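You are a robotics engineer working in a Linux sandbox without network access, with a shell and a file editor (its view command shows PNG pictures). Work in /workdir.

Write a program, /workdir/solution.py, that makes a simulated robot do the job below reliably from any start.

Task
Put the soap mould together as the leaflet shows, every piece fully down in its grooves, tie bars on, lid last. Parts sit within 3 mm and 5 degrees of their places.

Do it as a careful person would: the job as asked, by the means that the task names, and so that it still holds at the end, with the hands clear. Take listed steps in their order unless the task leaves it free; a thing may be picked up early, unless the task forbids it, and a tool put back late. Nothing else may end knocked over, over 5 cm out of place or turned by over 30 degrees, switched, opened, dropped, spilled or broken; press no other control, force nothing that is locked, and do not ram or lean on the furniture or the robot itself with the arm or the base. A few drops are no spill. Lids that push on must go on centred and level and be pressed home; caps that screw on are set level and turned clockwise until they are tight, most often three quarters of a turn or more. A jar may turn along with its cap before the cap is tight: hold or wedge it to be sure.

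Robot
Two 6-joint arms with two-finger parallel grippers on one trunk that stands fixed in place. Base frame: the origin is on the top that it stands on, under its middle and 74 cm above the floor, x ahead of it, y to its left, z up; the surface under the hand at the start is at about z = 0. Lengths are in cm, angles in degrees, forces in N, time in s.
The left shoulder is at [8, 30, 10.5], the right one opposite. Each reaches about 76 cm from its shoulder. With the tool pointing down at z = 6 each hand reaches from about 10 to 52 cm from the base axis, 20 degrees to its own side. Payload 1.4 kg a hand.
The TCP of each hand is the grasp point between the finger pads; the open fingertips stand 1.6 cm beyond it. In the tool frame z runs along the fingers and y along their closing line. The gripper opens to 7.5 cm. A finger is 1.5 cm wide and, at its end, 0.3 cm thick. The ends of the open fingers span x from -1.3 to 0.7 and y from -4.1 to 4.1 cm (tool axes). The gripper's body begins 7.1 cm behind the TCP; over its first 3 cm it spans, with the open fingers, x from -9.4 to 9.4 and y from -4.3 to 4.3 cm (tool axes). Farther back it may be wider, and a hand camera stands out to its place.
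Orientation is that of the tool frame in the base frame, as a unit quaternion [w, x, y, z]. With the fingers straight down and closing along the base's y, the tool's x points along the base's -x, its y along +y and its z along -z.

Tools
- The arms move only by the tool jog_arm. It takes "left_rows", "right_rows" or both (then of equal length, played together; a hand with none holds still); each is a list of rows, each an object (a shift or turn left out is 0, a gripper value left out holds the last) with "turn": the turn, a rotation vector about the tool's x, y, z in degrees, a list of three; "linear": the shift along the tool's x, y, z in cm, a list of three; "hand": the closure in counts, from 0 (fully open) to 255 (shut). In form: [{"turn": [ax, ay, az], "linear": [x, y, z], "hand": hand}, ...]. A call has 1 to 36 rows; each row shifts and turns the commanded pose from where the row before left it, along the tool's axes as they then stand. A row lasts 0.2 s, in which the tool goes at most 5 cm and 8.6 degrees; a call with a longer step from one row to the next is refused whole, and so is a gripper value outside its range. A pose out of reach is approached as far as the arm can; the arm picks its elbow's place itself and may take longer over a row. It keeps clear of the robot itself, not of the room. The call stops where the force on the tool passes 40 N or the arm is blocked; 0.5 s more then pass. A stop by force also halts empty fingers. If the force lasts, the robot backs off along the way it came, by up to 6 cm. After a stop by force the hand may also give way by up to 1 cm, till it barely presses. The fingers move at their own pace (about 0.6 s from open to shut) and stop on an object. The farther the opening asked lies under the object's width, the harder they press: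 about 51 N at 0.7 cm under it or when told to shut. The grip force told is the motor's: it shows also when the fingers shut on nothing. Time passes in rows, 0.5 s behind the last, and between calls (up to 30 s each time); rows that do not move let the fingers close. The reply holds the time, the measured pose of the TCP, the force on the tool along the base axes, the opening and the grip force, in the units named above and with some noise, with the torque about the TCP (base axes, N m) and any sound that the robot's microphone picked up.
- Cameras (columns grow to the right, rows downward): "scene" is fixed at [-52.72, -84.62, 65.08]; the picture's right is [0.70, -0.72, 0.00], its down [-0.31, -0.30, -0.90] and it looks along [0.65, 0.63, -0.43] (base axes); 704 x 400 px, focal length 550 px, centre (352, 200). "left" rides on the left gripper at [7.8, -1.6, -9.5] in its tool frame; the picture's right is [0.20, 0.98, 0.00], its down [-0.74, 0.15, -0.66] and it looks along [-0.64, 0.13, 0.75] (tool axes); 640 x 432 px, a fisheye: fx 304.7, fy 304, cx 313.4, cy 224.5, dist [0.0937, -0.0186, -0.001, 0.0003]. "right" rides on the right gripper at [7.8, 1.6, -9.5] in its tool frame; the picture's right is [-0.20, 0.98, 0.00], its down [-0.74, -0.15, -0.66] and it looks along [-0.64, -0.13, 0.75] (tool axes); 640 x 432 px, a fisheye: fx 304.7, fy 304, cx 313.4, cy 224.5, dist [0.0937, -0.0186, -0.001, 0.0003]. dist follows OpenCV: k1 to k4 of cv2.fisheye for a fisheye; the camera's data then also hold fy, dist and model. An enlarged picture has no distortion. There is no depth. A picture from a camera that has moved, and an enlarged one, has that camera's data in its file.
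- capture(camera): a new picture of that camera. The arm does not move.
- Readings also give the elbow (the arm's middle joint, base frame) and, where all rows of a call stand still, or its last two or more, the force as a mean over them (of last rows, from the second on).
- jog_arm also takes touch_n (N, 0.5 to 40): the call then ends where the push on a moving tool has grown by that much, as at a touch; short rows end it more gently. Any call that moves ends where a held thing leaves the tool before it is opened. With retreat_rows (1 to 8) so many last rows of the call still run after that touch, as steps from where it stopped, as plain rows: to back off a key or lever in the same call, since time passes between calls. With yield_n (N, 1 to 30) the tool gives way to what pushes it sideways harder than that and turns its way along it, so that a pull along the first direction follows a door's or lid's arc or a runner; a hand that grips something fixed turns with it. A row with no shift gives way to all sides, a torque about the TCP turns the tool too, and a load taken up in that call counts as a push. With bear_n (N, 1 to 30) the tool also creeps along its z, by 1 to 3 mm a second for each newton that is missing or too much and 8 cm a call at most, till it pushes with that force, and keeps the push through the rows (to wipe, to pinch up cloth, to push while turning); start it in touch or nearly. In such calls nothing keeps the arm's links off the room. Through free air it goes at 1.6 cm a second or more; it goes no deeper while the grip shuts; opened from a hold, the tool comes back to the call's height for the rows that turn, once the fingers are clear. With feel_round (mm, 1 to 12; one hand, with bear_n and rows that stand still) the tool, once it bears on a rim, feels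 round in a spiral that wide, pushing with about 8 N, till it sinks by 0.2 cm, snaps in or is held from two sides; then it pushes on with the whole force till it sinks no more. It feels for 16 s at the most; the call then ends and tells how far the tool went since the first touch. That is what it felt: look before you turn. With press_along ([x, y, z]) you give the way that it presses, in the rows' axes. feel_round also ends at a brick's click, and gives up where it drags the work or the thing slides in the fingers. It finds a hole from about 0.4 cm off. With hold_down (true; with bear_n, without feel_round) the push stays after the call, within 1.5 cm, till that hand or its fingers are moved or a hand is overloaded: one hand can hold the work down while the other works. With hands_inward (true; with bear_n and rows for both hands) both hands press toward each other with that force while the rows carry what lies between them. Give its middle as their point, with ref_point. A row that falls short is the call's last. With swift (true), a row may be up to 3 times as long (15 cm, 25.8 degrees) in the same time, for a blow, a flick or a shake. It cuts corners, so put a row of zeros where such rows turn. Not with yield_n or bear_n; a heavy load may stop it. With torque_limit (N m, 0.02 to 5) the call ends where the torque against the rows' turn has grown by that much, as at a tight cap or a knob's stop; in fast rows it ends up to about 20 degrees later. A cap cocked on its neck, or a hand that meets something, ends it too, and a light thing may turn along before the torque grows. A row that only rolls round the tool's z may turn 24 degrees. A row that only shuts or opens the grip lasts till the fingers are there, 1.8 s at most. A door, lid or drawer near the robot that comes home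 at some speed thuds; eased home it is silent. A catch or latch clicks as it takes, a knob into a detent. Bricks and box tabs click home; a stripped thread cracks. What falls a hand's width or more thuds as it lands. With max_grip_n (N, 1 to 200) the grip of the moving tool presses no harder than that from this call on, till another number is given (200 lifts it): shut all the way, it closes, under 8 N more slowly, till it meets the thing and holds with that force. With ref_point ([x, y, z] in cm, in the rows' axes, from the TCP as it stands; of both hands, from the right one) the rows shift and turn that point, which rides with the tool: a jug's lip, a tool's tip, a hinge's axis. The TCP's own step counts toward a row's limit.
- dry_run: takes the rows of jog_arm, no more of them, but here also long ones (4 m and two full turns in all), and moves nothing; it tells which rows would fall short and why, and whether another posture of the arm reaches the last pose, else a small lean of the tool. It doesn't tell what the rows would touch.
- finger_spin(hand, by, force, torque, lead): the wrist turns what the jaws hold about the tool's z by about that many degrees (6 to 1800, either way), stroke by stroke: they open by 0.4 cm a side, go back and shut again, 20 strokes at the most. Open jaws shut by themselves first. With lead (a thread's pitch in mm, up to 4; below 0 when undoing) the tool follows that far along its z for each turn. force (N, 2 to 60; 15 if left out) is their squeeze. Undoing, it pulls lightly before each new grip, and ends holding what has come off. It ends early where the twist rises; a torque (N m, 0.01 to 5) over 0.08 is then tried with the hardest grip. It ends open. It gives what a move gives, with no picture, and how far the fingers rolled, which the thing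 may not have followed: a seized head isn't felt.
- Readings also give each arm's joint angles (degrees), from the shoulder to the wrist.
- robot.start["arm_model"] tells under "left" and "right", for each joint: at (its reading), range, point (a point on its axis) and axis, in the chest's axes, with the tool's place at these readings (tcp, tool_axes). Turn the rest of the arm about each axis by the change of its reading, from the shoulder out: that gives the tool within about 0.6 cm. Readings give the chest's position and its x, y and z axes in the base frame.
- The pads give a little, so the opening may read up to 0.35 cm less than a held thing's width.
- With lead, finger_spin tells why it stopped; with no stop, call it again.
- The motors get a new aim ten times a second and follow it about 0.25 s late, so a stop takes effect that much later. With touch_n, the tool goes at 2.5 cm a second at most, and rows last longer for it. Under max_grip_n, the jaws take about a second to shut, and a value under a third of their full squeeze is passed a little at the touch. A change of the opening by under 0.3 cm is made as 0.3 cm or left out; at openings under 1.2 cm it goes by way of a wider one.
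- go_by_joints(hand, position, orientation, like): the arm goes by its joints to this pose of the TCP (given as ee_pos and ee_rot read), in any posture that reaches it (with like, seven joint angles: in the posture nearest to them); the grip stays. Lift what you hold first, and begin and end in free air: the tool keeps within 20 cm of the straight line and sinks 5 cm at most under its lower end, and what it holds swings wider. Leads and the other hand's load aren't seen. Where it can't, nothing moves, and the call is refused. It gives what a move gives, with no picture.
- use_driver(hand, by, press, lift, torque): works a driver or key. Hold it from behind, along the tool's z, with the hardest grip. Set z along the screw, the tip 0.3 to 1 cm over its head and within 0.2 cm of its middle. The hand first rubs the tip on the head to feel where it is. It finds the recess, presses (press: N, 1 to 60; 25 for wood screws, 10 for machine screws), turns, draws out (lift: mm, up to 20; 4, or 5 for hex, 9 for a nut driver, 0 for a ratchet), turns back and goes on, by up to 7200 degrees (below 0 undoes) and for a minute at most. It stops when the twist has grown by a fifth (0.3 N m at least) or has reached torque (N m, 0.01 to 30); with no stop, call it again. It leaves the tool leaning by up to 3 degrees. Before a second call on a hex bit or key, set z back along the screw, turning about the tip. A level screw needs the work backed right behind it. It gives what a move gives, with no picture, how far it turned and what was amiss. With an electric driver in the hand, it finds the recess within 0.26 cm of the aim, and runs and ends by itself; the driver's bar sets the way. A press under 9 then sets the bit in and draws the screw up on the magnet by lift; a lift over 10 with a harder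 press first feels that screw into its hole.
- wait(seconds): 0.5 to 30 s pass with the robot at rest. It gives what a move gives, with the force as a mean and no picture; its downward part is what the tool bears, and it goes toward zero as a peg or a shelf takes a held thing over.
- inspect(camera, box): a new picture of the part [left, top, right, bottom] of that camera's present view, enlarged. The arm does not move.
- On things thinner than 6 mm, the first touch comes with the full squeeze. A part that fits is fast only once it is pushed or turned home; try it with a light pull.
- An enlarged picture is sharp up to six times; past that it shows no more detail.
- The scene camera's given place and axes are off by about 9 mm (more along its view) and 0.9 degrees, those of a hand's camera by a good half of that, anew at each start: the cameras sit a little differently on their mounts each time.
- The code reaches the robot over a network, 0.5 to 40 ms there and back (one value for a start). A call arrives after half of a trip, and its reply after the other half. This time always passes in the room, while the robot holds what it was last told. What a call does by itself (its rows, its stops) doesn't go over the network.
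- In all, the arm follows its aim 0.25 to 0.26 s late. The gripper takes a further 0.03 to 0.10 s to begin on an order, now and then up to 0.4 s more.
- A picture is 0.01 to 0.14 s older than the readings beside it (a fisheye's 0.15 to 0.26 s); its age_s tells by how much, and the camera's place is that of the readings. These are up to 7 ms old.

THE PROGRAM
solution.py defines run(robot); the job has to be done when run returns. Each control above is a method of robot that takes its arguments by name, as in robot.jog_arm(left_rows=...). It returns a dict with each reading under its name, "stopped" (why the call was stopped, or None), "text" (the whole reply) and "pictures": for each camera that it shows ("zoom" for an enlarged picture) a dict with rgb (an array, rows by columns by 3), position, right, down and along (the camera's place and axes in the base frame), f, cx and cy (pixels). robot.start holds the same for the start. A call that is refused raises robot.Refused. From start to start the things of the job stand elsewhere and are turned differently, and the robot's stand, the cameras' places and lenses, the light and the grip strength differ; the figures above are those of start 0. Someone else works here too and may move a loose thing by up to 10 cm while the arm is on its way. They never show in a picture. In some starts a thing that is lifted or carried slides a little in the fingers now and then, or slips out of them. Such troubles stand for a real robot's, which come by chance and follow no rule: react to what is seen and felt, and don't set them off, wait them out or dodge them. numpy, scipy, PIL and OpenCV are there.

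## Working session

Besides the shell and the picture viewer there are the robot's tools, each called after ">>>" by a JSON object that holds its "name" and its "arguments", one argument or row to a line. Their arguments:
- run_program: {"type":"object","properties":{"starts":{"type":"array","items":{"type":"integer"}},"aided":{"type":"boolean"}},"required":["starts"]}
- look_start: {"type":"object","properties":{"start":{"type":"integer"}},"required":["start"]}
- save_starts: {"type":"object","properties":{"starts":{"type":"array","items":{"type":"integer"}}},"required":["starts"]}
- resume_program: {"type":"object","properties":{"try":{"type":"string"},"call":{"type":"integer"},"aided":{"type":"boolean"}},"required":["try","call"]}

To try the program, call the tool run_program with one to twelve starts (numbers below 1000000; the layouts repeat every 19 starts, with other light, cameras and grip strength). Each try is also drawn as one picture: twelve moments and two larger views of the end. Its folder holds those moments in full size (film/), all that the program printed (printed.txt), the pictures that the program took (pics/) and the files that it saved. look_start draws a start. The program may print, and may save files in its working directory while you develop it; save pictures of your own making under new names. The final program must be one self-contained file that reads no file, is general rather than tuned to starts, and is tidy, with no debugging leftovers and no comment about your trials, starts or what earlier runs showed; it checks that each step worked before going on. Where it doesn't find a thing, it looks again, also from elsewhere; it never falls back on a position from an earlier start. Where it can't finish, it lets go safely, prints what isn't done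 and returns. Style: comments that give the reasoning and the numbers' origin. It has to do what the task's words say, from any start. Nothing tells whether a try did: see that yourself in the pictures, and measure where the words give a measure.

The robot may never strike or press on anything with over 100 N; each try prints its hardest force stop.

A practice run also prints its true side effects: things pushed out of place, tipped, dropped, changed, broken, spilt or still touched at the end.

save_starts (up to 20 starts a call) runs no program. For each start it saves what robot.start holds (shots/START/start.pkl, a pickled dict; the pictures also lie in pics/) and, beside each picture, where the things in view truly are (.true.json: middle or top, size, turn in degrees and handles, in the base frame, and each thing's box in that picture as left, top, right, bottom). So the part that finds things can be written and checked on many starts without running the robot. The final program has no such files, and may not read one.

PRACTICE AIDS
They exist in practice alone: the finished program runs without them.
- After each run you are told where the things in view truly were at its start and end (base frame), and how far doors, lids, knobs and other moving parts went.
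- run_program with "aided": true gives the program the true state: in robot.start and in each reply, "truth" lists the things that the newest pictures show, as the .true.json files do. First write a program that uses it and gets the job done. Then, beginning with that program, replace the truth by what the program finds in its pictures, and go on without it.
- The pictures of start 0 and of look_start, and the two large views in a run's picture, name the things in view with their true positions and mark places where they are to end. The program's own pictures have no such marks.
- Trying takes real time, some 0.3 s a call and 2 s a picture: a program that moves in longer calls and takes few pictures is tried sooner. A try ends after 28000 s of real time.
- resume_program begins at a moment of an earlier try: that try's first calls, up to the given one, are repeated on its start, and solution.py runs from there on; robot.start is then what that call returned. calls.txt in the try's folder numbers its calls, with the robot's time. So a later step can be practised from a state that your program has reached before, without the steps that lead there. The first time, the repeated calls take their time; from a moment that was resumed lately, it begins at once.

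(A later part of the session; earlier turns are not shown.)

```bash
cd /workdir; cat src/h_job.py src/z_run.py
```

```text
# ---------------------------------------------------------------- the job

SKY = 11.6  # the highest things, the pins, reach up to 10.6
# Here the sides point away from the left shoulder and the cross pieces away from the right one.
# Lowering a part then moves only joints that don't shift it across its groove.
BEST_PLACE = shift(27, 6) @ turn(z=-32)
LEAFLET_X, POLE_RADIUS = 49.0, 5.0  # where the leaflet may begin, and the foot of the robot's trunk
STILL, HALF_TURN, ON_EDGE = np.eye(4), turn(z=180), turn(x=90)
IN_HAND = spread(0.5, 0.05, 0.35, 0.4, 4, 0.4)  # the pads hold a part's faces, but it may slide along them
ON_KNOB = spread(0.4, 0.4, 0.35, 4, 4, 5)  # a round knob squares nothing up
SIDE_GRASP = shift(z=5.8) @ aimed(18)


def plate_grasp(plate):
    """Leaning well, so that the camera sees both lower corners and the wrist reaches over the mould."""
    return shift(z=plate.shape.body[1, 2] - 1.6) @ aimed(33)


class Job:
    def __init__(self, robot):
        self.world = world = World()
        self.left, self.right = Hand(world, robot, 'left'), Hand(world, robot, 'right')
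        for hand in (self.left, self.right):  # the fingers in view tell how the camera sits
            Fit(world, hand.camera, [Picture(robot.start['pictures'][hand.side])], hand.fingers).search().refine().accept()

        def parts(count, name, shape, paint):
            return [Thing(world, name, shape, paint) for _ in range(count)]
        self.base = Thing(world, 'base', base_shape(), 'beech')
        self.stand, self.rack = Thing(world, 'stand', stand_shape(), 'blue'), Thing(world, 'rack', rack_shape(), 'blue')
        self.lid = Thing(world, 'lid', lid_shape(), 'pine')
        self.sides = parts(2, 'side', side_shape(), 'pine')
        self.ends = parts(2, 'end board', plain(END_SIZE, 'beech', glare=0.7), 'beech')
        self.dividers = parts(5, 'divider', plain(DIVIDER_SIZE, 'white', bevel=0.06), 'white')
        self.ties = parts(2, 'tie bar', plain(TIE_SIZE, 'red', bevel=0.08), 'red')
        # The holders' slots, measured like the parts; the pictures have to confirm what stands in them.
        for side, y, facing in zip(self.sides, (4.5, 10.0), (HALF_TURN, STILL)):
            side.put(self.stand, shift(0, y, BOARD_TOP) @ facing, spread(0.3, 0.1, 0.02, 0.3, 0.1, 0.3))
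        for k, plate in enumerate(self.dividers + self.ends):
            plate.put(self.rack, shift(4.6 * k - 13.6, 5, BOARD_TOP) @ turn(z=90), spread(0.1, 0.1, 0.02, 0.5, 0.1, 0.5))

    # ---- moving

    def go(self, hand, *poses, **options):
        self.check(hand, hand.line(*poses, **options))

    def check(self, hand, stopped):
        if hand.held and hand.opening < hand.width - 0.2:
            raise Trouble(f'the {hand.held.name} slipped out')
        if stopped:
            raise Trouble(f'the {hand.side} arm was stopped ({stopped})')

    def raised(self, hand, tool):
        """This pose, lifted till the hand and its load pass over everything."""
        lowest = tool[2, 3] - 1.8
        if hand.held:
            corners = np.stack(np.meshgrid(*hand.held.shape.body.T), -1).reshape(-1, 3)
            lowest = min(lowest, apply(tool @ hand.held.local, corners)[:, 2].min() - 1.0)  # it may sink in the grip
        return shift(z=max(SKY + 2 * (self.lid.parent is self.base) - lowest, 0)) @ tool

    def rise(self, hand):
        if self.raised(hand, hand.pose)[2, 3] > hand.pose[2, 3] + 0.5:
            self.go(hand, self.raised(hand, hand.pose))

    def fly(self, hand, goal, opening=None):
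        self.rise(hand)
        self.check(hand, hand.swing(self.raised(hand, goal), opening=opening))
        if hand.pose[2, 3] > goal[2, 3] + 1:
            self.go(hand, goal)

    def outlook(self, hand, bearing):
        """From here the camera sees the table from about 12 to 50 cm out."""
        return shift(*hand.points[0, :2]) @ turn(z=bearing) @ shift(17, 0, 20) @ aimed(15)

    def park(self, hand):
        self.fly(hand, self.outlook(hand, 20 if hand is self.left else -20), FULL_OPENING)

    def vantages(self, hand, spot):
        """Poses within reach that show a spot of the table well, from different directions."""
        out = np.asarray(spot)[:2] - hand.points[0, :2]
        poses = [shift(*spot[:2]) @ turn(z=np.arctan2(out[1], out[0]) / DEG + angle) @ shift(-back, 0, 18) @ aimed(lean)
                 for back, lean in ((6, 10), (1, 3), (12, 22)) for angle in (0, 50, -50, 90, -90)]
        return [p for p in poses if np.linalg.norm(p[:2, 3] - hand.points[0, :2]) > 15 and p[0, 3] < LEAFLET_X
                and hand.reaches(p)]

    # ---- looking

    def seek(self, hand, things, poses):
        """Looks from these poses (None: from where the hand is) till all the things are found."""
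        for view in poses:
            if view is not None:
                self.fly(hand, view, FULL_OPENING)
            picture = hand.capture()
            hand.look(picture=picture)
            for thing in things:
                if not thing.known:
                    board = thing in (self.stand, self.rack)
                    lies = [STILL, HALF_TURN] if board else [STILL, ON_EDGE] if thing in self.ties else [STILL]
                    discover(hand, picture, thing, lies, loose=not board and thing is not self.base)
            if all(thing.known for thing in things):
                return True
        return False

    def survey(self):
        left, right = self.left, self.right
        for hand, things, bearings in ((left, [self.base], (-50, -70, -30)), (left, [self.stand, self.lid], (20, 0, 35, -20)),
                                       (right, [self.base], (55,)), (right, [self.rack], (0, 15, -15))):
            if not self.seek(hand, things, [self.outlook(hand, bearing) for bearing in bearings]):
                raise Trouble('not found: ' + ', '.join(thing.name for thing in things if not thing.known))
        self.seek(right, self.ties, [None, self.outlook(right, -20)])

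    def find_again(self, hand, thing):
        """Seeks a thing round its last place, and then over all of the table that the hand overlooks."""
        spots = [thing.pose[:2, 3]] if thing.known else []
        sign = 1 if hand is self.left else -1
        spots += [(x, sign * y) for x, y in ((35, 40), (50, 36), (18, 42), (32, 15), (32, -5))]
        thing.forget()
        views = [view for k, spot in enumerate(spots) for view in self.vantages(hand, spot)[:2 if k else 3]]
        if not self.seek(hand, [thing], views):
            raise Trouble(f'the {thing.name} was not found')

    def reconsider(self, hand, picture, part, guesses, doubt):
        """Moves a part to the best of some guesses, if that fits the picture clearly better than
        its present pose does. It is fitted by itself, as the many edges behind it would drown that."""
        world = self.world

        def attempt(guess):
            part.put(part.parent, guess, doubt)
            return Fit(world, hand.camera, [picture], [part]).search(tries=600).refine()

        def merit(fit):
            share, count = fit.support()
            fit.undo()
            return count * (share - 0.5)
        fit = Fit(world, hand.camera, [picture], [part]).refine((3.0, 1.8))
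        share, count = fit.support()
        least = merit(fit) + 0.1 * count + 5
        if share > 0.85:
            return
        before = part.rest, world.state.copy(), world.cover.copy()
        merits = [merit(attempt(guess)) for guess in guesses]
        if max(merits) > least:
            attempt(guesses[np.argmax(merits)]).accept()
        else:
            part.rest, world.state, world.cover = before

    def look_in_hand(self, hand, picture):
        """A held part may have sunk and tipped between the pads."""
        guesses = [pose(p=-drop * hand.pose[2, :3]) @ turn(y=tilt) @ hand.gripped
                   for drop in (0.2, 0.8, 1.4) for tilt in (0, -7, 7, -14, 14)]
        self.reconsider(hand, picture, hand.held, guesses, ON_KNOB if hand.held is self.lid else IN_HAND)

    def look_at_mould(self, hand, *spots, slips=False):
        """Everything that the held part touches gives way a little, so each look starts with new doubt."""
        self.base.loosen(spread(0.05, 0.05, 0, 0, 0, 0.15))
        for side in self.sides:
            if side.parent is self.base:
                side.loosen(spread(0.03, 0.02, 0, 1, 0, 0.05))
        picture = hand.capture()
        if slips:
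            self.look_in_hand(hand, picture)
        return hand.look(*spots, size=5, picture=picture)

    # ---- taking

    def approach(self, hand, thing, grasp, opening):
        """Brings the open fingers round a thing in stages. False if it is no longer where it was."""
        self.fly(hand, self.raised(hand, shift(z=8) @ thing.pose @ grasp), opening)
        for height, pace in ((8, 2), (3.5, 2), (0, 1)):
            self.go(hand, shift(z=height) @ thing.pose @ grasp, pace=pace)
            if thing.parent is None:
                thing.loosen(spread(0.15, 0.15, 0.03, 0.3, 0.3, 0.7))
            fit = hand.look()
            if thing not in fit.traced or height and not fit.confirms(thing):
                return False
        limits = spread(0.3, 0.1, 0.25, 0.7, 1.0, 0.7)
        hand.settle(thing.pose @ grasp, lambda: (np.abs(to_twist(inv(thing.pose @ grasp) @ hand.pose)) < limits).all(), 3)
        return True

    def grasp(self, hand, thing, choose, width, spare):
        """Closes the fingers on a thing, with the grasp that choose() gives for where it now lies."""
        for _ in range(4):
            if thing.known:
                grasp = choose()
                if self.approach(hand, thing, grasp, width + spare):
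                    hand.grip(0)
                    if abs(hand.opening - width + 0.1) < 0.25:  # the pads give by 1 mm
                        return grasp
                    hand.grip(width + spare)
            self.find_again(hand, thing.parent if thing.parent in (self.stand, self.rack) else thing)
        raise Trouble(f'the {thing.name} could not be gripped')

    def take(self, hand, part, choose, width, spare):
        grasp = self.grasp(hand, part, choose, width, spare)
        # The pads square the part up between them; along them it stays where it was.
        off = to_twist(inv(part.pose @ grasp) @ hand.pose) * [1, 0, 1, 0, 1, 0]
        tool, depth = part.pose @ grasp @ from_twist(off), 2.5 if part.parent is not self.base else 6.5
        part.put(hand, inv(grasp @ from_twist(off)), spread(0.15, 0.08, 0.15, 0.7, 1.0, 0.7))
        if part is self.lid:
            part.loosen(ON_KNOB / 2)
        hand.held, hand.width, hand.gripped = part, hand.opening, part.local
        self.go(hand, shift(z=depth) @ tool, pace=0.8)
        self.rise(hand)
        picture = hand.capture()
        self.look_in_hand(hand, picture)
        hand.look(picture=picture)

    def release(self, hand, spare):
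        """Lets go of the held part where it is, and draws the fingers up past it."""
        part, hand.held = hand.held, None
        hand.relax()
        part.put(None, part.pose, spread(0.3, 0.3, 0.3, 2, 2, 2))
        hand.grip(min(hand.opening + spare, FULL_OPENING))
        self.go(hand, shift(z=6) @ hand.pose)

    def best_grasp(self, hand, part, grasps, opening, places):
        """The first of these grasps with room for the hand, that reaches the part and one of its places."""
        def fits(grasp, room):
            tools = [shift(z=z) @ part.pose @ grasp for z in (0, 2, 8)]
            return (min(hand.room(tool, opening, [part]) for tool in tools) > room
                    and hand.reaches(*tools, shift(z=SKY + 2 - tools[0][2, 3]) @ tools[0])
                    and any(hand.reaches(place @ grasp, shift(z=4) @ place @ grasp) for place in places))
        for room in (0.3, 0.0):
            for grasp in grasps:
                if fits(grasp, room):
                    return grasp
        raise Trouble(f'the {part.name} lies where the hand cannot take it')

    # ---- the base

    def base_room(self, place):
        """The least distance of the base in this place from other things, the trunk and the arms' feet."""
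        outline = self.base.shape.points[::25] * [1, 1, 0]
        points = apply(place, np.vstack([outline + z * UP for z in (0.7, 2.0)]))
        feet = [(np.zeros(2), POLE_RADIUS), (self.left.points[0, :2], 9.0), (self.right.points[0, :2], 9.0)]
        return min(self.world.room(points, self.base.family()), LEAFLET_X + 4 - points[:, 0].max(),
                   *[np.linalg.norm(points[:, :2] - middle, axis=1).min() - radius for middle, radius in feet])

    def workable(self, place):
        plates = [place @ shift(x, 0, z) @ turn(z=90) @ turn(y=slant) @ plate_grasp(self.ends[0])
                  for x in (-PIN_X, PIN_X) for z, slant in ((BASE_SIZE[2], 0), (MOULD_TOP + 2, 10), (SKY, 0))]
        sides = [place @ shift(0, y, z) @ turn(y=4) @ SIDE_GRASP for y in (-GROOVE_Y, GROOVE_Y) for z in (0, SKY + 1)]
        return self.right.reaches(*plates) and self.left.reaches(*sides)

    def choose_place(self):
        """The place nearest to the best one that the base can be slid to."""
        def cost(place):
            distance, angle = gap(place, BEST_PLACE)
            return distance + angle / 3
        now = upright(self.base.pose)
        if cost(now) < 4 and self.workable(now):
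            return now
        places = [shift(x, y) @ BEST_PLACE @ turn(z=angle) for x in np.arange(-6, 7, 1.5) for y in np.arange(-9, 7, 1.5)
                  for angle in range(-24, 45, 4)]
        least = min(self.base_room(now), 2.0) - 0.3
        for place in sorted(places, key=cost):
            if (self.base_room(place) > 2.5 and all(self.base_room(blend(now, place, k / 8)) > least for k in range(1, 8))
                    and self.workable(place)):
                return place
        return now

    def bring_base(self):
        """Slides the base, held by a rim, to where both arms work well on it."""
        base = self.base
        for _ in range(3):
            if abs(wrap(heading(base.pose) - heading(BEST_PLACE))) > 90:  # both its ends are alike
                base.put(None, base.pose @ HALF_TURN, spread(0.3, 0.3, 0.02, 0.1, 0.1, 1))
            goal = self.choose_place()
            if gap(base.pose, goal)[0] < 1.5 and gap(base.pose, goal)[1] < 4:
                break
            rim = (GROOVE_Y + (SIDE_SIZE[1] + PLAY) / 2 + BASE_SIZE[1] / 2) / 2
            ways = [(hand, shift(0, y, 3.2) @ flip @ aimed(0)) for hand in (self.left, self.right)
                    for y in (-rim, rim) for flip in (STILL, HALF_TURN)]

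            def strain(way):
                solved = [way[0].solve(blend(base.pose, goal, share) @ way[1], margin=5) for share in (0, 0.5, 1)]
                return sum(1000 * miss for _, miss in solved) + max(abs(joints[5]) for joints, _ in solved)
            hand, grasp = min(ways, key=strain)
            if self.approach(hand, base, grasp, 3.2):
                self.drag(hand, goal)
            else:
                self.find_again(hand, base)
            self.park(hand)
        if not self.workable(upright(base.pose)):
            raise Trouble('the base could not be brought within reach of both arms')

    def drag(self, hand, goal):
        """Friction holds the soft arm back by centimetres, so its command is led by what it lags."""
        base, lead = self.base, np.zeros(6)
        hand.grip(0)
        grasp = inv(base.pose) @ hand.pose
        for step in range(40 * (hand.opening > 1)):
            distance, angle = gap(base.pose, goal)
            if distance < 1 and angle < 2.5:
                break
            wanted = hand.solve(blend(base.pose, goal, 1 / max(distance / 1.5, angle / 4, 1)) @ grasp, hand.joints)[0]
            stopped = hand.send([hand.chain(joints + lead)[0] for joints in ((hand.joints + wanted) / 2, wanted)], rest=0)
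            lead = 0.95 * (lead + 0.7 * (wanted - hand.joints))
            base.put(None, upright(hand.pose @ inv(grasp)), spread(0.5, 0.5, 0.03, 0.3, 0.3, 3))
            if stopped or hand.opening < 1:
                break
            if step % 3 == 2:
                hand.look()
                grasp = upright(inv(base.pose) @ hand.pose @ inv(grasp)) @ grasp
        hand.relax()
        hand.grip(3.2)
        self.go(hand, shift(z=8) @ hand.pose)
        base.loosen(spread(0.5, 0.5, 0, 0, 0, 3))
        if not hand.look().confirms(base):
            self.find_again(hand, base)

    # ---- the pieces

    def across(self, x, z):
        """The seat of a cross piece: between the tops of the two sides as they now stand."""
        near, far = sorted((apply(side.pose, (x * np.sign(side.local[0, 0]), 0, SIDE_SIZE[2])) for side in self.sides),
                           key=lambda point: apply(inv(self.base.pose), point)[1])
        return shift(*(near + far)[:2] / 2, z) @ turn(z=np.arctan2(*(far - near)[1::-1]) / DEG)

    def sits(self, hand, part, place):
        """Whether a part that was let go has its place on the base."""
        left = inv(self.base.pose) @ part.pose
        part.put(self.base, place, spread(0.15, 0.1, 0.05, 1, 0.3, 0.7))
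        fit = self.look_at_mould(hand)
        self.reconsider(hand, fit.pictures[0], part, [left, shift(z=1) @ place], spread(0.3, 0.15, 0.5, 1.5, 3, 1))
        distance, angle = gap(place, part.local)
        return fit.confirms(part) and distance < 0.4 and angle < 3.5

    def fit(self, hand, part, choose, width, spare, seat, half, enter):
        """Takes a part, puts it in and makes sure that it sits right, or else does it again."""
        for _ in range(4):
            if not hand.held:
                self.take(hand, part, choose, width, spare)
            seating = Seating(self, hand, seat, half)
            try:
                enter(seating)
            except Trouble as trouble:
                print('Trying again:', trouble)
                self.rise(hand)
                continue
            # A part that sticks is let go all the same: pulling it would bring the mould up with it.
            seating.down()
            place = inv(self.base.pose) @ seat() @ seating.flip
            self.release(hand, spare)
            if self.sits(hand, part, place):
                return
            print(f'Trying again: the {part.name} does not sit right')
        raise Trouble(f'the {part.name} could not be put in')

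    def fit_side(self, side):
        # Its slots have to face the middle, so the way that they face now decides its groove.
        flip = turn(z=180 * (side.pose[0, 0] < 0))
        y = GROOVE_Y * flip[0, 0]
        self.fit(self.left, side, lambda: flip @ SIDE_GRASP, SIDE_SIZE[1], 2.2,
                 lambda: self.base.pose @ shift(0, y, GROOVE_FLOOR), SIDE_SIZE[0] / 2, seat_side)

    def fit_plate(self, plate, x):
        self.fit(self.right, plate, lambda: turn(z=180 * (plate.pose[1, 0] < 0)) @ plate_grasp(plate),
                 np.ptp(plate.shape.body[:, 1]), 1.8, lambda: self.across(x, BASE_SIZE[2]), END_SIZE[0] / 2, seat_plate)

    def fit_tie(self, tie, x):
        grasps = [flip @ shift(along, 0, z) @ aimed(lean) for z in (2.1, 2.5) for along in (0, 1.5, -1.5, 3, -3)
                  for lean in (22, 15, 30, 8) for flip in (STILL, HALF_TURN)]

        def choose():
            places = [self.across(x, MOULD_TOP) @ flip for flip in (STILL, HALF_TURN)]
            return self.best_grasp(self.right, tie, grasps, TIE_SIZE[1] + 2, places)
        self.fit(self.right, tie, choose, TIE_SIZE[1], 2.0, lambda: self.across(x, MOULD_TOP), GROOVE_Y, seat_tie)

    def fit_lid(self):
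        # Held crosswise, the lid leaves the camera a view of both tie bars.
        grasps = [flip @ turn(z=angle) @ shift(z=3.0) @ aimed(15) for angle in (-70, -50, -30, -10, 10, 30, 50, 70)
                  for flip in (STILL, HALF_TURN)]

        def seat():
            return self.base.pose @ shift(z=MOULD_TOP)
        self.fit(self.left, self.lid, lambda: self.best_grasp(self.left, self.lid, grasps, 5.7, [seat(), seat() @ HALF_TURN]),
                 KNOB_WIDTH, 3.0, seat, LID_SIZE[0] / 2, seat_lid)

    def steps(self):
        """The leaflet's steps in their order, each with its name."""
        yield 'finding the parts', self.survey
        yield 'placing the base', self.bring_base
        for side in self.sides:
            yield 'side', lambda: self.fit_side(side)
        yield 'clearing the left hand', lambda: self.park(self.left)
        for plate, x in zip(self.ends + self.dividers, [-END_X, END_X, *SLOT_PITCH * np.arange(-2, 3)]):
            yield plate.name, lambda: self.fit_plate(plate, x)
        for tie, x in zip(self.ties, (-PIN_X, PIN_X)):
            yield 'tie bar', lambda: self.fit_tie(tie, x)
        yield 'clearing the right hand', lambda: self.park(self.right)
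        yield 'lid', self.fit_lid
        yield 'clearing the left hand', lambda: self.park(self.left)


def run(robot):
    job = Job(robot)
    for name, step in job.steps():
        step()
```

```bash
cd /workdir; cat dev/harness.py dev/tools.py dev/lib.py dev/mk.sh dev/tr.py dev/mo.py; ls runs runs/016_start22 | head -60
```

```text
# ======== dev harness
import pickle,time,traceback
LOG=[]; SAVE=[True]; NOTE=[]; ROB=[None]
def note(*a): NOTE.append(' '.join(str(x) for x in a))
class Rec:
    def __init__(s,robot): s.r=robot; s.start=robot.start; s.Refused=robot.Refused; LOG.append(('start',{},robot.start)); s.truth=robot.start.get('truth'); s.n=0
    def __getattr__(s,n):
        def f(**k):
            r=getattr(s.r,n)(**k); s.n+=1
            if 'truth' in r and n=='capture': s.truth=r['truth']
            if r.get('stopped'): print('STOPPED',s.n,r['stopped']); note('STOPPED',s.n,r['text'])
            LOG.append((n,k,{a:b for a,b in r.items() if a!='pictures'}|({'pictures':{c:{a:b for a,b in p.items() if a!='rgb'} for c,p in r['pictures'].items()}} if 'pictures' in r else {}))); return r
        return f
def wrapm(cls,name):
    def d(g):
        old=getattr(cls,name); setattr(cls,name,lambda self,*a,**k: g(old,self,*a,**k))
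    return d
@wrapm(Hand,'look')
def _(old,self,*a,**k):
    before=self.camera.pose; fit=old(self,*a,**k); n=self.robot.n
    drop=[t.name for t in self.world.known() if t not in fit.traced and t.paint!='grip']
    note('     look',n,self.side,'%.2f %d'%fit.support(),'inn',tw(inv(before)@self.camera.pose),'chi %.1f'%np.linalg.norm(fit.step),drop or '')
    if SAVE[0]:
        ims=[overlay(fit,0,1.48)[:639]]+[cv2.resize(overlay(fit,i,1),(639,639)) for i in range(1,len(fit.edges))]
        cv2.imwrite('o%03d.jpg'%n,np.hstack(ims),[1,80])
    return fit
def show(s,tag):
    T=s.now(); h=s.hand
    note(' ',h.robot.n,tag,'far',s.at(s.far)-s.far,'near',s.at(s.near)-s.near,'roll %.1f'%np.degrees(T[2,1]),'F',h.force,'tilt',np.array([np.degrees(t.local[2,1]) for t in s.job.sides]).round(1))
@wrapm(Seating,'look')
def _(old,s,*a,**k):
    p=s.at(s.far)[1],s.at(s.near)[1]; old(s,*a,**k); show(s,'look (%.2f %.2f)'%p); NOTE[-1]+=' '+truth_note(s.job,s.part)
@wrapm(Seating,'move')
def _(old,s,*a,**k): old(s,*a,**k); show(s,'move')
PECK=[]
@wrapm(Seating,'feed')
def _(old,s,trials,*a,**k):
    PECK.append(0)
    def gen():
        for t in trials: PECK[-1]+=1; note('  trial',PECK[-1]); yield t
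    return old(s,gen(),*a,**k)
@wrapm(Job,'look_in_hand')
def _(old,s,hand,*a,**k):
    b=hand.held.local; r=old(s,hand,*a,**k); d=tw(inv(b)@hand.held.local).round(3)
    if np.abs(d).max()>0: note('     inhand',d,'w',hand.opening)
    if np.abs(d[:3]).max()>.35 or np.abs(d[3:]).max()>3: print('SLID',hand.robot.n,hand.held.name,d)
    return r
SNAP={}; JOB=[None]
@wrapm(Job,'__init__')
def _(old,s,*a,**k): old(s,*a,**k); JOB[0]=s
@wrapm(Hand,'capture')
def _(old,h,*a,**k):
    p=old(h,*a,**k); SNAP[h.robot.n]=snapshot(JOB[0]); return p
def truth_note(job,part):
    tr=ROB[0].truth
    if not tr: return ''
    for o in tr:
        if o['name']=='soap mould base': TB[0]=o
    nm={'side':'grooved side','lid':'mould lid'}.get(part.name,part.name); c=apply(part.pose,(part.shape.bounds[0]+part.shape.bounds[1])/2)
    os_=[o for o in tr if o['name']==nm]
    if not os_ or not TB[0]: return ''
    o=min(os_,key=lambda o:np.linalg.norm(o['centre']-c)); B=truth_pose(TB[0])
    if abs(wrap(heading(B)-heading(job.base.pose)))>90: B=B@turn(z=180)
    return 'ERR %s tilt %s/%.0f'%(apply(inv(job.base.pose),c)-apply(inv(B),o['centre']),o['tilt'],np.degrees(np.arccos(min(1,part.pose[2,2]))))
TB=[None]
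@wrapm(Hand,'grip')
def _(old,h,*a,**k): old(h,*a,**k); note('  grip',h.robot.n,a,h.opening,h.squeeze)
@wrapm(Job,'approach')
def _(old,s,hand,thing,grasp,*a,**k):
    r=old(s,hand,thing,grasp,*a,**k); note('  approach',hand.robot.n,thing.name,r,tw(inv(thing.pose@grasp)@hand.pose),'grasp',grasp[:3,3],round(heading(grasp))); return r
@wrapm(Job,'find_again')
def _(old,s,hand,thing,*a,**k): print('FIND',hand.robot.n,thing.name); note('FIND',hand.robot.n,thing.name); return old(s,hand,thing,*a,**k)
_disc=discover
def discover(hand,picture,thing,*a,**k):
    r=_disc(hand,picture,thing,*a,**k); note('  discover',hand.robot.n,thing.name,r,*((thing.pose[:3,3],round(heading(thing.pose)),thing.pose[2,:3]) if r else ())); return r
_steps=Job.steps; SUM=[]
def steps(job):
    for name,step in _steps(job):
        def f(name=name,step=step):
            note('=====',name,ROB[0].n); PECK.clear(); n=ROB[0].n
            try: return step()
            finally:
                if PECK: SUM.append('%s%s'%(name[0],'/'.join(map(str,PECK))))
                if name=='placing the base': SUM.append('B(%.0f,%.0f,%.0f)'%(*job.base.pose[:2,3],heading(job.base.pose)))
                note('  placed',[(t.name[0],*tw(inv(t.rest)@t.local).round(2).tolist()) for t in job.base.family()[1:]][-1:])
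        yield name,f
Job.steps=steps
_run=run
def run(robot):
    ROB[0]=Rec(robot)
    try: _run(ROB[0])
    except Exception: print(ROB[0].n,''.join(traceback.format_exc().splitlines(True)[-5:])); note(traceback.format_exc())
    finally: print(' '.join(SUM)); pickle.dump(LOG,open('log.pkl','wb')); pickle.dump(SNAP,open('snaps.pkl','wb')); open('note.txt','w').write('\n'.join(NOTE))
np.set_printoptions(precision=2,suppress=True,linewidth=200)
def overlay(fit,i=0,scale=2):
    e=fit.edges[i]; miss,w=fit.found[i]
    im=cv2.resize(np.ascontiguousarray(e.picture.rgb[...,::-1]),None,fx=scale,fy=scale,interpolation=cv2.INTER_CUBIC)
    px=e.picture.project(e.in_camera(*fit.poses())[0])
    for p,m,ww in zip(px,miss,w):
        c=(0,255,0) if ww>0.12 else (0,0,255)
        cv2.circle(im,tuple(np.round(((p+.5)*scale-.5)*16).astype(int).tolist()),16+(scale>1.5)*4,c,-1,cv2.LINE_AA,4)
    return im
def truth_pose(o):
    n=o['name']; yaw=o['yaw']+(90 if n in('divider','end board','tie bar') or 'board' in n else 0)
    return shift(o['centre'][0],o['centre'][1],o['foot_top_z'][0])@turn(z=yaw)
def tw(T):
    t=to_twist(T); t[3:]/=DEG; return t
SHAPES={'soap mould base':base_shape(),'grooved side':side_shape(),'mould lid':lid_shape(),'end board':plain(END_SIZE,'beech'),'divider':plain(DIVIDER_SIZE,'white',bevel=.06),'tie bar':plain(TIE_SIZE,'red',bevel=.08),'soap mould dividers board':rack_shape(),'soap mould sides board':stand_shape()}
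def snapshot(job):
    w=job.world; nodes=[None,job.left,job.right,job.left.camera,job.right.camera]+w.things
    ix=lambda t:[i for i,n in enumerate(nodes) if n is t][0]
    return dict(state=w.state.copy(),cover=w.cover.copy(),things=[(ix(t.parent),t.rest) for t in nodes[3:]],
      hands=[dict({k:np.copy(getattr(h,k)) for k in('reading','command','joints','motors','load','bias','force')},opening=h.opening,gripped=h.gripped,width=h.width,held=ix(h.held)) for h in nodes[1:3]])
def restore(job,S):
    w=job.world; nodes=[None,job.left,job.right,job.left.camera,job.right.camera]+w.things
    w.state=S['state'].copy(); w.cover=S['cover'].copy()
    for t,(p,r) in zip(nodes[3:],S['things']): t.parent,t.rest=nodes[p],r
    for h,d in zip(nodes[1:3],S['hands']):
        for k,v in d.items(): setattr(h,k,nodes[v] if k=='held' else np.copy(v) if isinstance(v,np.ndarray) else v)
import glob,pickle,sys,os,json,time
for f in sorted(glob.glob('/workdir/src/[a-y]_*.py')): exec(compile(open(f).read(),f,'exec'))
exec(open('/workdir/dev/tools.py').read())
def montage(ims,cols,out='/workdir/pics/m.png'):
    h=max(i.shape[0] for i in ims); w=max(i.shape[1] for i in ims); L=[]
    for i in ims:
        c=np.zeros((h,w,3),np.uint8); c[:i.shape[0],:i.shape[1]]=i; L.append(c)
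    while len(L)%cols: L.append(np.zeros((h,w,3),np.uint8))
    cv2.imwrite(out,np.vstack([np.hstack(L[r:r+cols]) for r in range(0,len(L),cols)]))
class Fake:
    def __init__(s,start): s.start=start
sys.path.insert(0,'/workdir/dev')
from replay import Replay
def opened(run):
    R=Replay(run); job=Job(Fake(R.start)); S=pickle.load(open(R.dir+'/snaps.pkl','rb'))
    def at(n):
        restore(job,S[n]); side=R.L[n][1]['camera']; return getattr(job,side),Picture(R.reply(n)['pictures'][side])
    return R,job,S,at
#!/bin/bash
cd /workdir; cat src/[a-z]_*.py dev/tools.py dev/harness.py "$@" > solution.py; python3 -m py_compile solution.py && wc -l solution.py
exec(open('/workdir/dev/lib.py').read())
L=pickle.load(open(f'/workdir/runs/{sys.argv[1]}/log.pkl','rb'))
lo,hi=int(sys.argv[2]),int(sys.argv[3]); base=None
for i,(n,a,r) in enumerate(L):
    if n=='capture' and 'truth' in r:
        for o in r['truth']:
            if o['name']=='soap mould base': base=o
        if lo<=i<=hi:
            B=inv(truth_pose(base))
            print(i,[(o['name'][:3],apply(B,o['centre']).round(2).tolist(),o['size']) for o in r['truth'] if o['name'] in('end board','grooved side','divider','tie bar','mould lid') and abs(apply(B,o['centre'])[1])<float(sys.argv[4])])
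print(base)
import sys,cv2,numpy as np
run=sys.argv[1]; cols=int(sys.argv[2]); sc=float(sys.argv[3])
ims=[]
for n in sys.argv[4:]:
    im=cv2.imread(f'/workdir/runs/{run}/o{int(n):03d}.jpg'); im=cv2.resize(im,None,fx=sc,fy=sc,interpolation=cv2.INTER_AREA); cv2.putText(im,n,(5,25),0,.8,(255,255,255),2); ims.append(im)
h=max(i.shape[0] for i in ims); w=max(i.shape[1] for i in ims); L=[]
for i in ims:
    c=np.zeros((h,w,3),np.uint8); c[:i.shape[0],:i.shape[1]]=i; L.append(c)
while len(L)%cols: L.append(np.zeros((h,w,3),np.uint8))
cv2.imwrite('/workdir/pics/m.png',np.vstack([np.hstack(L[r:r+cols]) for r in range(0,len(L),cols)]))
runs:
002_start9
003_start9
004_start5
005_start9
006_start13
006_start14
007_start5
008_start1
008_start14
009_start3
010_start3
011_start21
011_start24
011_start27
011_start29
011_start30
011_start34
012_start22
013_start22
014_start22
015_start22
016_start22

runs/016_start22:
calls.txt
film
film.png
log.pkl
note.txt
o003.jpg
o005.jpg
o008.jpg
o010.jpg
o011.jpg
o014.jpg
o016.jpg
o018.jpg
o022.jpg
o026.jpg
o028.jpg
o032.jpg
o034.jpg
o039.jpg
o043.jpg
o045.jpg
o047.jpg
o051.jpg
o054.jpg
o056.jpg
o058.jpg
o063.jpg
o067.jpg
o069.jpg
o071.jpg
o074.jpg
o076.jpg
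o078.jpg
o080.jpg
o084.jpg
```

```bash
cd /workdir; wc runs/016_start22/note.txt; sed -n 60,200p runs/016_start22/note.txt | cut -c1-230
```

```text
  1081  19721 104875 runs/016_start22/note.txt
     look 71 left 0.93 756 inn [-0.01 -0.03 -0.01 -0.01 -0.1  -0.03] chi 3.2 
  71 look (-0.02 -0.06) far [-0.87 -0.11  1.79] near [-0.78 -0.15  4.25] roll 0.2 F [ 0.1  0.8 -1.5] tilt [-0.2  0.1] ERR [0.07 0.   0.01] tilt 4/4
     look 74 left 0.93 797 inn [ 0.    0.03 -0.02  0.12  0.06  0.08] chi 3.1 
  74 look (-0.02 0.10) far [-1.    0.03  2.01] near [-0.9   0.15  4.58] roll -0.0 F [ 0.4 -1.  -1. ] tilt [-0.1  0.1] ERR [ 0.06  0.07 -0.02] tilt 5/5
  75 move far [-0.97 -0.02  0.12] near [-0.88  0.01  2.53] roll 0.0 F [-0.5  1.1 -0.9] tilt [-0.1  0.1]
     look 76 left 0.91 678 inn [-0.03  0.02  0.03 -0.03 -0.04 -0.11] chi 2.7 
  76 look (-0.02 0.01) far [-0.98 -0.02  0.07] near [-0.89  0.07  2.53] roll 0.1 F [-0.5  1.1 -0.9] tilt [-0.1  0.1] ERR [0.1  0.13 0.09] tilt 4/4
  77 move far [ 0.12 -0.    0.13] near [0.12 0.03 0.11] roll 0.1 F [ 0.7 -0.6  0.1] tilt [-0.1  0.1]
     look 78 left 0.92 609 inn [-0.02 -0.04  0.02  0.01  0.1  -0.05] chi 2.7 
  78 look (-0.00 0.03) far [0.1  0.02 0.07] near [ 0.1  -0.06  0.06] roll 0.1 F [ 0.7 -0.6  0.1] tilt [-0.2  0.1] ERR [0.12 0.03 0.07] tilt 0/0
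  79 move far [ 0.04 -0.13  0.1 ] near [ 0.04 -0.05 -0.03] roll -0.1 F [ 0.9  0.5 -0.1] tilt [-0.2  0.1]
     look 80 left 0.91 602 inn [ 0.03 -0.03 -0.04 -0.07  0.05 -0.02] chi 3.3 
  80 look (-0.13 -0.05) far [ 0.05 -0.07  0.11] near [ 0.05 -0.04 -0.04] roll -0.0 F [ 0.9  0.5 -0.1] tilt [-0.2  0.1] ERR [0.05 0.01 0.04] tilt 0/0
  grip 82 (3.5600000000000005,) 3.56 0.1
     look 84 left 0.95 848 inn [ 0.03  0.    0.01 -0.04 -0.09 -0.01] chi 2.0 
  placed [('s', 0.03, 0.01, 0.02, 0.31, -0.16, -0.06)]
===== clearing the left hand 84
  placed [('s', 0.03, 0.01, 0.02, 0.31, -0.16, -0.06)]
===== end board 85
     look 88 right 0.86 684 inn [-0.02 -0.2   0.05 -0.15  0.16  0.08] chi 5.5 
     look 90 right 0.85 633 inn [-0.05  0.07  0.06  0.12  0.16  0.02] chi 4.2 
     look 92 right 0.85 470 inn [-0.04  0.03 -0.02  0.03  0.15  0.25] chi 4.4 
  approach 94 end board True [ 0.03 -0.08 -0.   -0.17  0.01  0.01] grasp [0.  0.  4.4] 180
  grip 95 (0,) 0.91 58.6
     inhand [ 0.39  0.02 -0.14 -0.33 -5.45 -0.1 ] w 0.9
     look 98 right 0.86 700 inn [ 0.03 -0.11 -0.02 -0.05  0.03  0.  ] chi 2.8 
     inhand [-0.48  0.01 -0.5   0.03  1.07 -0.43] w 0.91
     look 102 right 0.87 758 inn [ 0.2  -0.39 -0.11  0.39 -0.21 -0.57] chi 6.7 
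  102 look (-0.10 -0.09) far [-1.1   0.17  7.31] near [-1.09  0.16  7.7 ] roll -0.8 F [0.8 2.4 0.9] tilt [-0.4  0.7] ERR [ 0.01 -0.49  0.07] tilt 1/2
  trial 1
  103 move far [-0.21 -0.3   6.43] near [-0.07 -0.28  8.06] roll -0.2 F [-1.8 -4.  -1.2] tilt [-0.4  0.7]
     inhand [ 0.66 -0.02  0.03 -0.14 -2.45  0.59] w 0.91
     look 106 right 0.88 1156 inn [ 0.07  0.07 -0.01 -0.14 -0.23 -0.01] chi 5.9 
  106 look (-0.30 -0.28) far [ 0.27 -0.35  6.61] near [ 0.35 -0.38  7.89] roll -0.1 F [-1.8 -4.  -1.2] tilt [0.3 0.2] ERR [-0.09  0.02  0.19] tilt 9/8
     look 115 right 0.90 1132 inn [-0.04  0.    0.06  0.11 -0.15  0.02] chi 4.2 
  115 look (-0.03 -0.03) far [-0.42 -0.09  6.39] near [-0.27 -0.09  8.1 ] roll 0.1 F [0.7 2.1 1. ] tilt [0.9 0.1] ERR [-0.09  0.05  0.17] tilt 11/10
     look 124 right 0.73 1137 inn [-0.01  0.27 -0.2   0.06 -0.13 -0.  ] chi 8.2 
  124 look (0.21 0.10) far [-0.18  0.22  7.11] near [-0.05  0.13  8.67] roll 0.6 F [-0.6 -1.8 -1.1] tilt [0.6 0.4] ERR [-0.09 -0.02  0.42] tilt 10/9
     look 130 right 0.90 1121 inn [-0.01 -0.24  0.15 -0.09  0.08 -0.09] chi 7.9 
  130 look (0.02 0.01) far [-0.39  0.07  6.05] near [-0.24  0.03  7.71] roll 0.2 F [ 0.4 -2.6 -3.3] tilt [1.1 0.1] ERR [-0.08  0.02  0.21] tilt 11/10
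  132 move far [-0.42  0.    4.52] near [-0.26 -0.    6.29] roll -0.2 F [1.2 2.9 1. ] tilt [1.1 0.1]
     look 133 right 0.88 722 inn [ 0.01 -0.05 -0.03 -0.03 -0.01 -0.03] chi 2.1 
  133 look (0.00 -0.00) far [-0.47  0.03  4.49] near [-0.31  0.03  6.26] roll -0.1 F [1.2 2.9 1. ] tilt [0.8 0.5] ERR [ 0.01 -0.01  0.2 ] tilt 12/11
  trial 1
  134 move far [ 0.09 -0.06  4.87] near [ 0.24 -0.11  6.57] roll -0.1 F [-1.5 -2.4 -2. ] tilt [0.8 0.5]
     look 136 right 0.90 924 inn [ 0.01  0.03 -0.05 -0.03  0.1   0.01] chi 3.9 
  136 look (-0.06 -0.11) far [-0.08 -0.02  4.88] near [ 0.07 -0.1   6.58] roll -0.0 F [-1.5 -2.4 -2. ] tilt [ 1.4 -0.9] ERR [-0.08 -0.01  0.15] tilt 11/10
     look 144 right 0.90 929 inn [-0.02 -0.04  0.02  0.12  0.01 -0.01] chi 3.0 
  144 look (-0.01 0.00) far [-0.1  -0.01  4.77] near [ 0.05 -0.05  6.47] roll -0.0 F [-0.7 -0.3 -1.3] tilt [ 1.6 -1.1] ERR [0.   0.02 0.14] tilt 11/10
     look 148 right 0.89 921 inn [ 0.04  0.02 -0.04 -0.06 -0.03 -0.04] chi 3.2 
  148 look (0.03 0.01) far [0.06 0.03 4.94] near [0.2  0.01 6.57] roll 0.3 F [0.6 1.3 0.5] tilt [ 1.8 -3.2] ERR [ 0.04 -0.01  0.18] tilt 11/10
  149 move far [-0.03 -0.03  3.49] near [ 0.04 -0.04  4.64] roll 0.3 F [1.2 3.5 0.3] tilt [ 1.8 -3.2]
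     look 150 right 0.93 719 inn [-0.02  0.02  0.04  0.07  0.05  0.05] chi 1.8 
  150 look (-0.03 -0.04) far [-0.06  0.    3.46] near [ 0.01 -0.04  4.63] roll 0.5 F [1.2 3.5 0.3] tilt [ 1.8 -3.6] ERR [0.03 0.03 0.2 ] tilt 8/7
  151 move far [-0.06 -0.15  3.15] near [-0.06 -0.14  3.31] roll 0.1 F [0.5 2.3 0.3] tilt [ 1.8 -3.6]
  152 move far [-0.08 -0.08  0.12] near [-0.08 -0.06  0.13] roll 0.4 F [-0.9  0.6  4.3] tilt [ 1.8 -3.6]
     look 153 right 0.91 599 inn [ 0.06  0.04 -0.08 -0.14  0.14  0.01] chi 5.3 
  153 look (-0.08 -0.06) far [0.05 0.08 0.25] near [0.05 0.04 0.22] roll 0.6 F [-0.9  0.6  4.3] tilt [ 0.2 -0.8] ERR [-0.04 -0.08  0.11] tilt 1/1
  grip 155 (2.71,) 2.7 0.1
     look 157 right 0.94 710 inn [ 0.06 -0.05  0.01 -0.22 -0.01 -0.05] chi 3.9 
  placed [('e', -0.04, 0.06, 0.01, 0.28, -0.0, -0.39)]
===== end board 157
     look 160 right 0.80 579 inn [ 0.01 -0.08 -0.08 -0.13  0.18 -0.01] chi 4.4 
     look 162 right 0.80 499 inn [-0.04  0.04  0.02  0.07  0.15 -0.05] chi 2.8 
     look 164 right 0.83 446 inn [-0.03  0.01  0.02  0.02  0.15  0.12] chi 2.9 
  approach 167 end board True [-0.05 -0.1  -0.07  0.32  0.02 -0.11] grasp [0.  0.  4.4] 180
  grip 168 (0,) 0.91 57.9
     inhand [ 0.25  0.02 -0.97  0.06 -4.6   0.18] w 0.91
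     look 171 right 0.85 609 inn [-0.   -0.08 -0.03 -0.04  0.03  0.05] chi 1.9 
     look 174 right 0.88 624 inn [-0.11  0.04 -0.06 -0.    0.06 -0.17] chi 3.3 
  174 look (-0.16 -0.23) far [ 0.04 -0.12  9.67] near [ 0.04 -0.21  9.75] roll 0.1 F [1.  0.2 0.2] tilt [0.4 0.4] ERR [0.02 0.1  0.05] tilt 2/0
  trial 1
  175 move far [-0.28 -0.05  6.51] near [-0.13 -0.02  8.16] roll 0.1 F [-0.6 -0.8 -0.5] tilt [0.4 0.4]
     inhand [-0.11  0.02  0.19 -0.34 -0.45 -0.19] w 0.9
     look 178 right 0.85 1111 inn [-0.04 -0.11 -0.02  0.02  0.03  0.2 ] chi 4.8 
  178 look (-0.05 -0.02) far [-0.36 -0.07  6.63] near [-0.23  0.    8.24] roll 0.2 F [-0.6 -0.8 -0.5] tilt [-0.3  0.8] ERR [0.02 0.02 0.24] tilt 12/10
     look 182 right 0.81 1117 inn [-0.05  0.03 -0.04 -0.09  0.01  0.04] chi 4.9 
  182 look (0.02 -0.00) far [-0.38  0.05  6.46] near [-0.22  0.02  8.16] roll -0.2 F [-3.1 -2.  -1.3] tilt [0.3 0.9] ERR [0.03 0.   0.2 ] tilt 12/10
     look 186 right 0.85 1133 inn [-0.02 -0.01  0.09  0.13  0.19 -0.24] chi 8.5 
  186 look (-0.00 -0.00) far [-0.39  0.07  6.22] near [-0.23  0.04  7.96] roll 0.1 F [1.5 2.  1. ] tilt [-0.2  0.8] ERR [0.06 0.   0.18] tilt 12/10
     look 192 right 0.87 1093 inn [-0.04 -0.   -0.   -0.05  0.02  0.02] chi 1.9 
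  192 look (0.02 0.03) far [-0.29 -0.03  6.69] near [-0.15 -0.02  8.33] roll 0.0 F [-1.3 -0.8 -0.9] tilt [-0.2  0.8] ERR [0.06 0.01 0.11] tilt 11/10
  199 move far [-0.38  0.03  4.59] near [-0.23  0.05  6.3 ] roll 0.1 F [1.7 2.2 0.2] tilt [-0.2  0.8]
     look 200 right 0.87 761 inn [-0.04  0.03 -0.    0.05 -0.03 -0.  ] chi 1.8 
  200 look (0.03 0.05) far [-0.44  0.03  4.59] near [-0.28  0.03  6.32] roll 0.2 F [1.7 2.2 0.2] tilt [0.1 0.6] ERR [0.05 0.08 0.15] tilt 12/10
  trial 1
  201 move far [-0.08 -0.    4.81] near [0.08 0.01 6.52] roll 0.0 F [-2.5 -1.7 -1.4] tilt [0.1 0.6]
     look 203 right 0.85 987 inn [-0.07  0.01 -0.01 -0.09 -0.08  0.05] chi 4.8 
  203 look (-0.00 0.01) far [-0.12 -0.02  4.79] near [ 0.03 -0.03  6.5 ] roll 0.2 F [-2.5 -1.7 -1.4] tilt [-0.3  0.7] ERR [0.03 0.08 0.14] tilt 12/10
     look 209 right 0.74 980 inn [-0.03 -0.09 -0.    0.44 -0.11 -0.12] chi 8.1 
  209 look (0.03 -0.01) far [-0.04  0.05  4.67] near [0.11 0.02 6.36] roll -0.0 F [-1.  -0.9 -0.1] tilt [-0.2 -0.3] ERR [ 0.07 -0.06  0.01] tilt 11/10
  210 move far [-0.07 -0.05  3.6 ] near [-0.01 -0.03  4.71] roll 0.3 F [2.2 2.2 0.5] tilt [-0.2 -0.3]
     look 211 right 0.87 763 inn [ 0.06  0.05  0.04 -0.28  0.18  0.01] chi 6.1 
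  211 look (-0.05 -0.03) far [0.02 0.07 3.71] near [0.08 0.06 4.77] roll 0.6 F [2.2 2.2 0.5] tilt [-0.1 -1.4] ERR [0.1  0.12 0.16] tilt 8/6
  212 move far [ 0.04 -0.    3.36] near [0.04 0.05 3.43] roll 0.4 F [ 1.5  2.4 -1.1] tilt [-0.1 -1.4]
  213 move far [0.02 0.05 0.15] near [0.02 0.03 0.13] roll -0.2 F [0.2 0.1 4.3] tilt [-0.1 -1.4]
     look 214 right 0.93 538 inn [-0.08  0.05 -0.03 -0.12 -0.09  0.06] chi 3.8 
  214 look (0.05 0.03) far [0.11 0.01 0.21] near [ 0.11 -0.03  0.18] roll -0.0 F [0.2 0.1 4.3] tilt [-0.6  0.5] ERR [0.03 0.07 0.14] tilt 1/0
  grip 216 (2.7,) 2.7 0.0
     look 218 right 0.92 705 inn [ 0.   -0.05 -0.01  0.01  0.08 -0.08] chi 2.0 
  placed [('e', -0.08, -0.01, 0.03, 0.01, 0.02, -0.05)]
===== divider 218
     look 221 right 0.83 573 inn [ 0.12  0.01  0.09  0.13 -0.2  -0.03] chi 5.1 
     look 223 right 0.86 465 inn [-0.06  0.   -0.06 -0.05  0.03  0.13] chi 3.1 
     look 225 right 0.84 306 inn [-0.06 -0.04 -0.01  0.03  0.21  0.2 ] chi 3.6 
  approach 226 divider True [-0.04 -0.06 -0.05  0.46  0.    0.11] grasp [0.   0.   3.85] 180
  grip 227 (0,) 0.3 58.1
     look 230 right 0.85 631 inn [ 0.05 -0.03  0.02 -0.03  0.09 -0.08] chi 3.4 
     look 233 right 0.94 806 inn [-0.    0.07 -0.14 -0.03  0.22 -0.06] chi 4.6 
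  233 look (-0.02 -0.04) far [-0.28 -0.01  8.71] near [-0.28 -0.06  8.78] roll -0.1 F [0.5 2.5 1.3] tilt [-0.7  0.6] ERR [-0.06  0.12  0.06] tilt 2/0
  trial 1
  234 move far [-0.38 -0.14  6.4 ] near [-0.23 -0.11  8.08] roll 0.0 F [-2.  -2.7 -1.6] tilt [-0.7  0.6]
     look 237 right 0.91 1372 inn [ 0.02 -0.06 -0.09 -0.05 -0.08 -0.2 ] chi 4.4 
  237 look (-0.14 -0.11) far [-0.5  -0.14  6.27] near [-0.34 -0.09  8.02] roll 0.2 F [-2.  -2.7 -1.6] tilt [0.  0.3] ERR [ 0.02  0.13 -0.09] tilt 11/11
     look 246 right 0.90 1363 inn [-0.06 -0.05  0.01  0.04 -0.09  0.08] chi 3.8 
  246 look (0.00 0.02) far [-0.33 -0.03  6.37] near [-0.18 -0.02  8.06] roll 0.2 F [0.9 2.3 0.1] tilt [0.3 0.4] ERR [ 0.03  0.11 -0.11] tilt 11/10
  247 move far [-0.52 -0.12  4.63] near [-0.35 -0.1   6.44] roll -0.1 F [1.2 2.7 0.7] tilt [0.3 0.4]
     look 248 right 0.90 893 inn [ 0.01  0.03 -0.03 -0.01  0.05  0.01] chi 3.0 
  248 look (-0.12 -0.10) far [-0.59 -0.09  4.67] near [-0.42 -0.09  6.47] roll 0.0 F [1.2 2.7 0.7] tilt [0.1 0.1] ERR [ 0.06  0.11 -0.07] tilt 11/11
  trial 1
  249 move far [ 0.05 -0.08  4.74] near [ 0.2  -0.    6.42] roll -0.1 F [-0.7 -3.3 -2. ] tilt [0.1 0.1]
     look 251 right 0.93 1136 inn [ 0.01 -0.02 -0.01 -0.05  0.04 -0.06] chi 2.8 
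  251 look (-0.08 -0.00) far [ 0.   -0.02  4.68] near [0.15 0.02 6.37] roll -0.0 F [-0.7 -3.3 -2. ] tilt [0.5 0.4] ERR [ 0.07  0.12 -0.1 ] tilt 11/10
  252 move far [ 0.06 -0.1   3.63] near [0.13 0.02 4.72] roll -0.2 F [0.8 3.3 1.6] tilt [0.5 0.4]
     look 253 right 0.91 854 inn [ 0.05  0.09 -0.02  0.19 -0.14 -0.12] chi 4.7 
  253 look (-0.10 0.02) far [-0.01 -0.04  3.66] near [ 0.06 -0.    4.78] roll -0.2 F [0.8 3.3 1.6] tilt [ 0.2 -0. ] ERR [0.04 0.14 0.01] tilt 7/7
  254 move far [ 0.05 -0.06  3.56] near [ 0.05 -0.02  3.58] roll -0.2 F [1.3 2.3 0.5] tilt [ 0.2 -0. ]
  255 move far [0.15 0.06 0.1 ] near [0.15 0.04 0.03] roll -0.1 F [0.2 0.5 2.4] tilt [ 0.2 -0. ]
     look 256 right 0.76 489 inn [-0.06 -0.08 -0.05 -0.36  0.02  0.09] chi 4.1 
  256 look (0.06 0.04) far [0.15 0.02 0.04] near [ 0.15 -0.03 -0.08] roll -0.0 F [0.2 0.5 2.4] tilt [-1.   0.9] ERR [ 0.06  0.13 -0.11] tilt 1/1
  grip 258 (2.1,) 2.11 0.0
     look 260 right 0.92 846 inn [ 0.06 -0.07 -0.04  0.14  0.09 -0.16] chi 3.8 
  placed [('d', 0.02, 0.03, 0.04, 0.17, 0.02, -0.11)]
===== divider 260
     look 264 right 0.83 554 inn [-0.01 -0.01  0.04  0.02  0.06  0.07] chi 4.9 
     look 266 right 0.83 466 inn [ 0.    0.03 -0.05 -0.02 -0.04 -0.11] chi 5.0 ['stand']
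     look 268 right 0.86 381 inn [-0.06 -0.07  0.04  0.03  0.28  0.37] chi 4.0 ['stand']
  approach 269 divider True [-0.02  0.04  0.09  0.03 -0.01 -0.03] grasp [0.   0.   3.85] 180
  grip 270 (0,) 0.3 58.1
     look 273 right 0.82 590 inn [-0.02 -0.05  0.06 -0.1   0.08 -0.13] chi 3.0 
     look 275 right 0.92 845 inn [-0.    0.01 -0.09  0.05  0.12 -0.09] chi 3.2 
```

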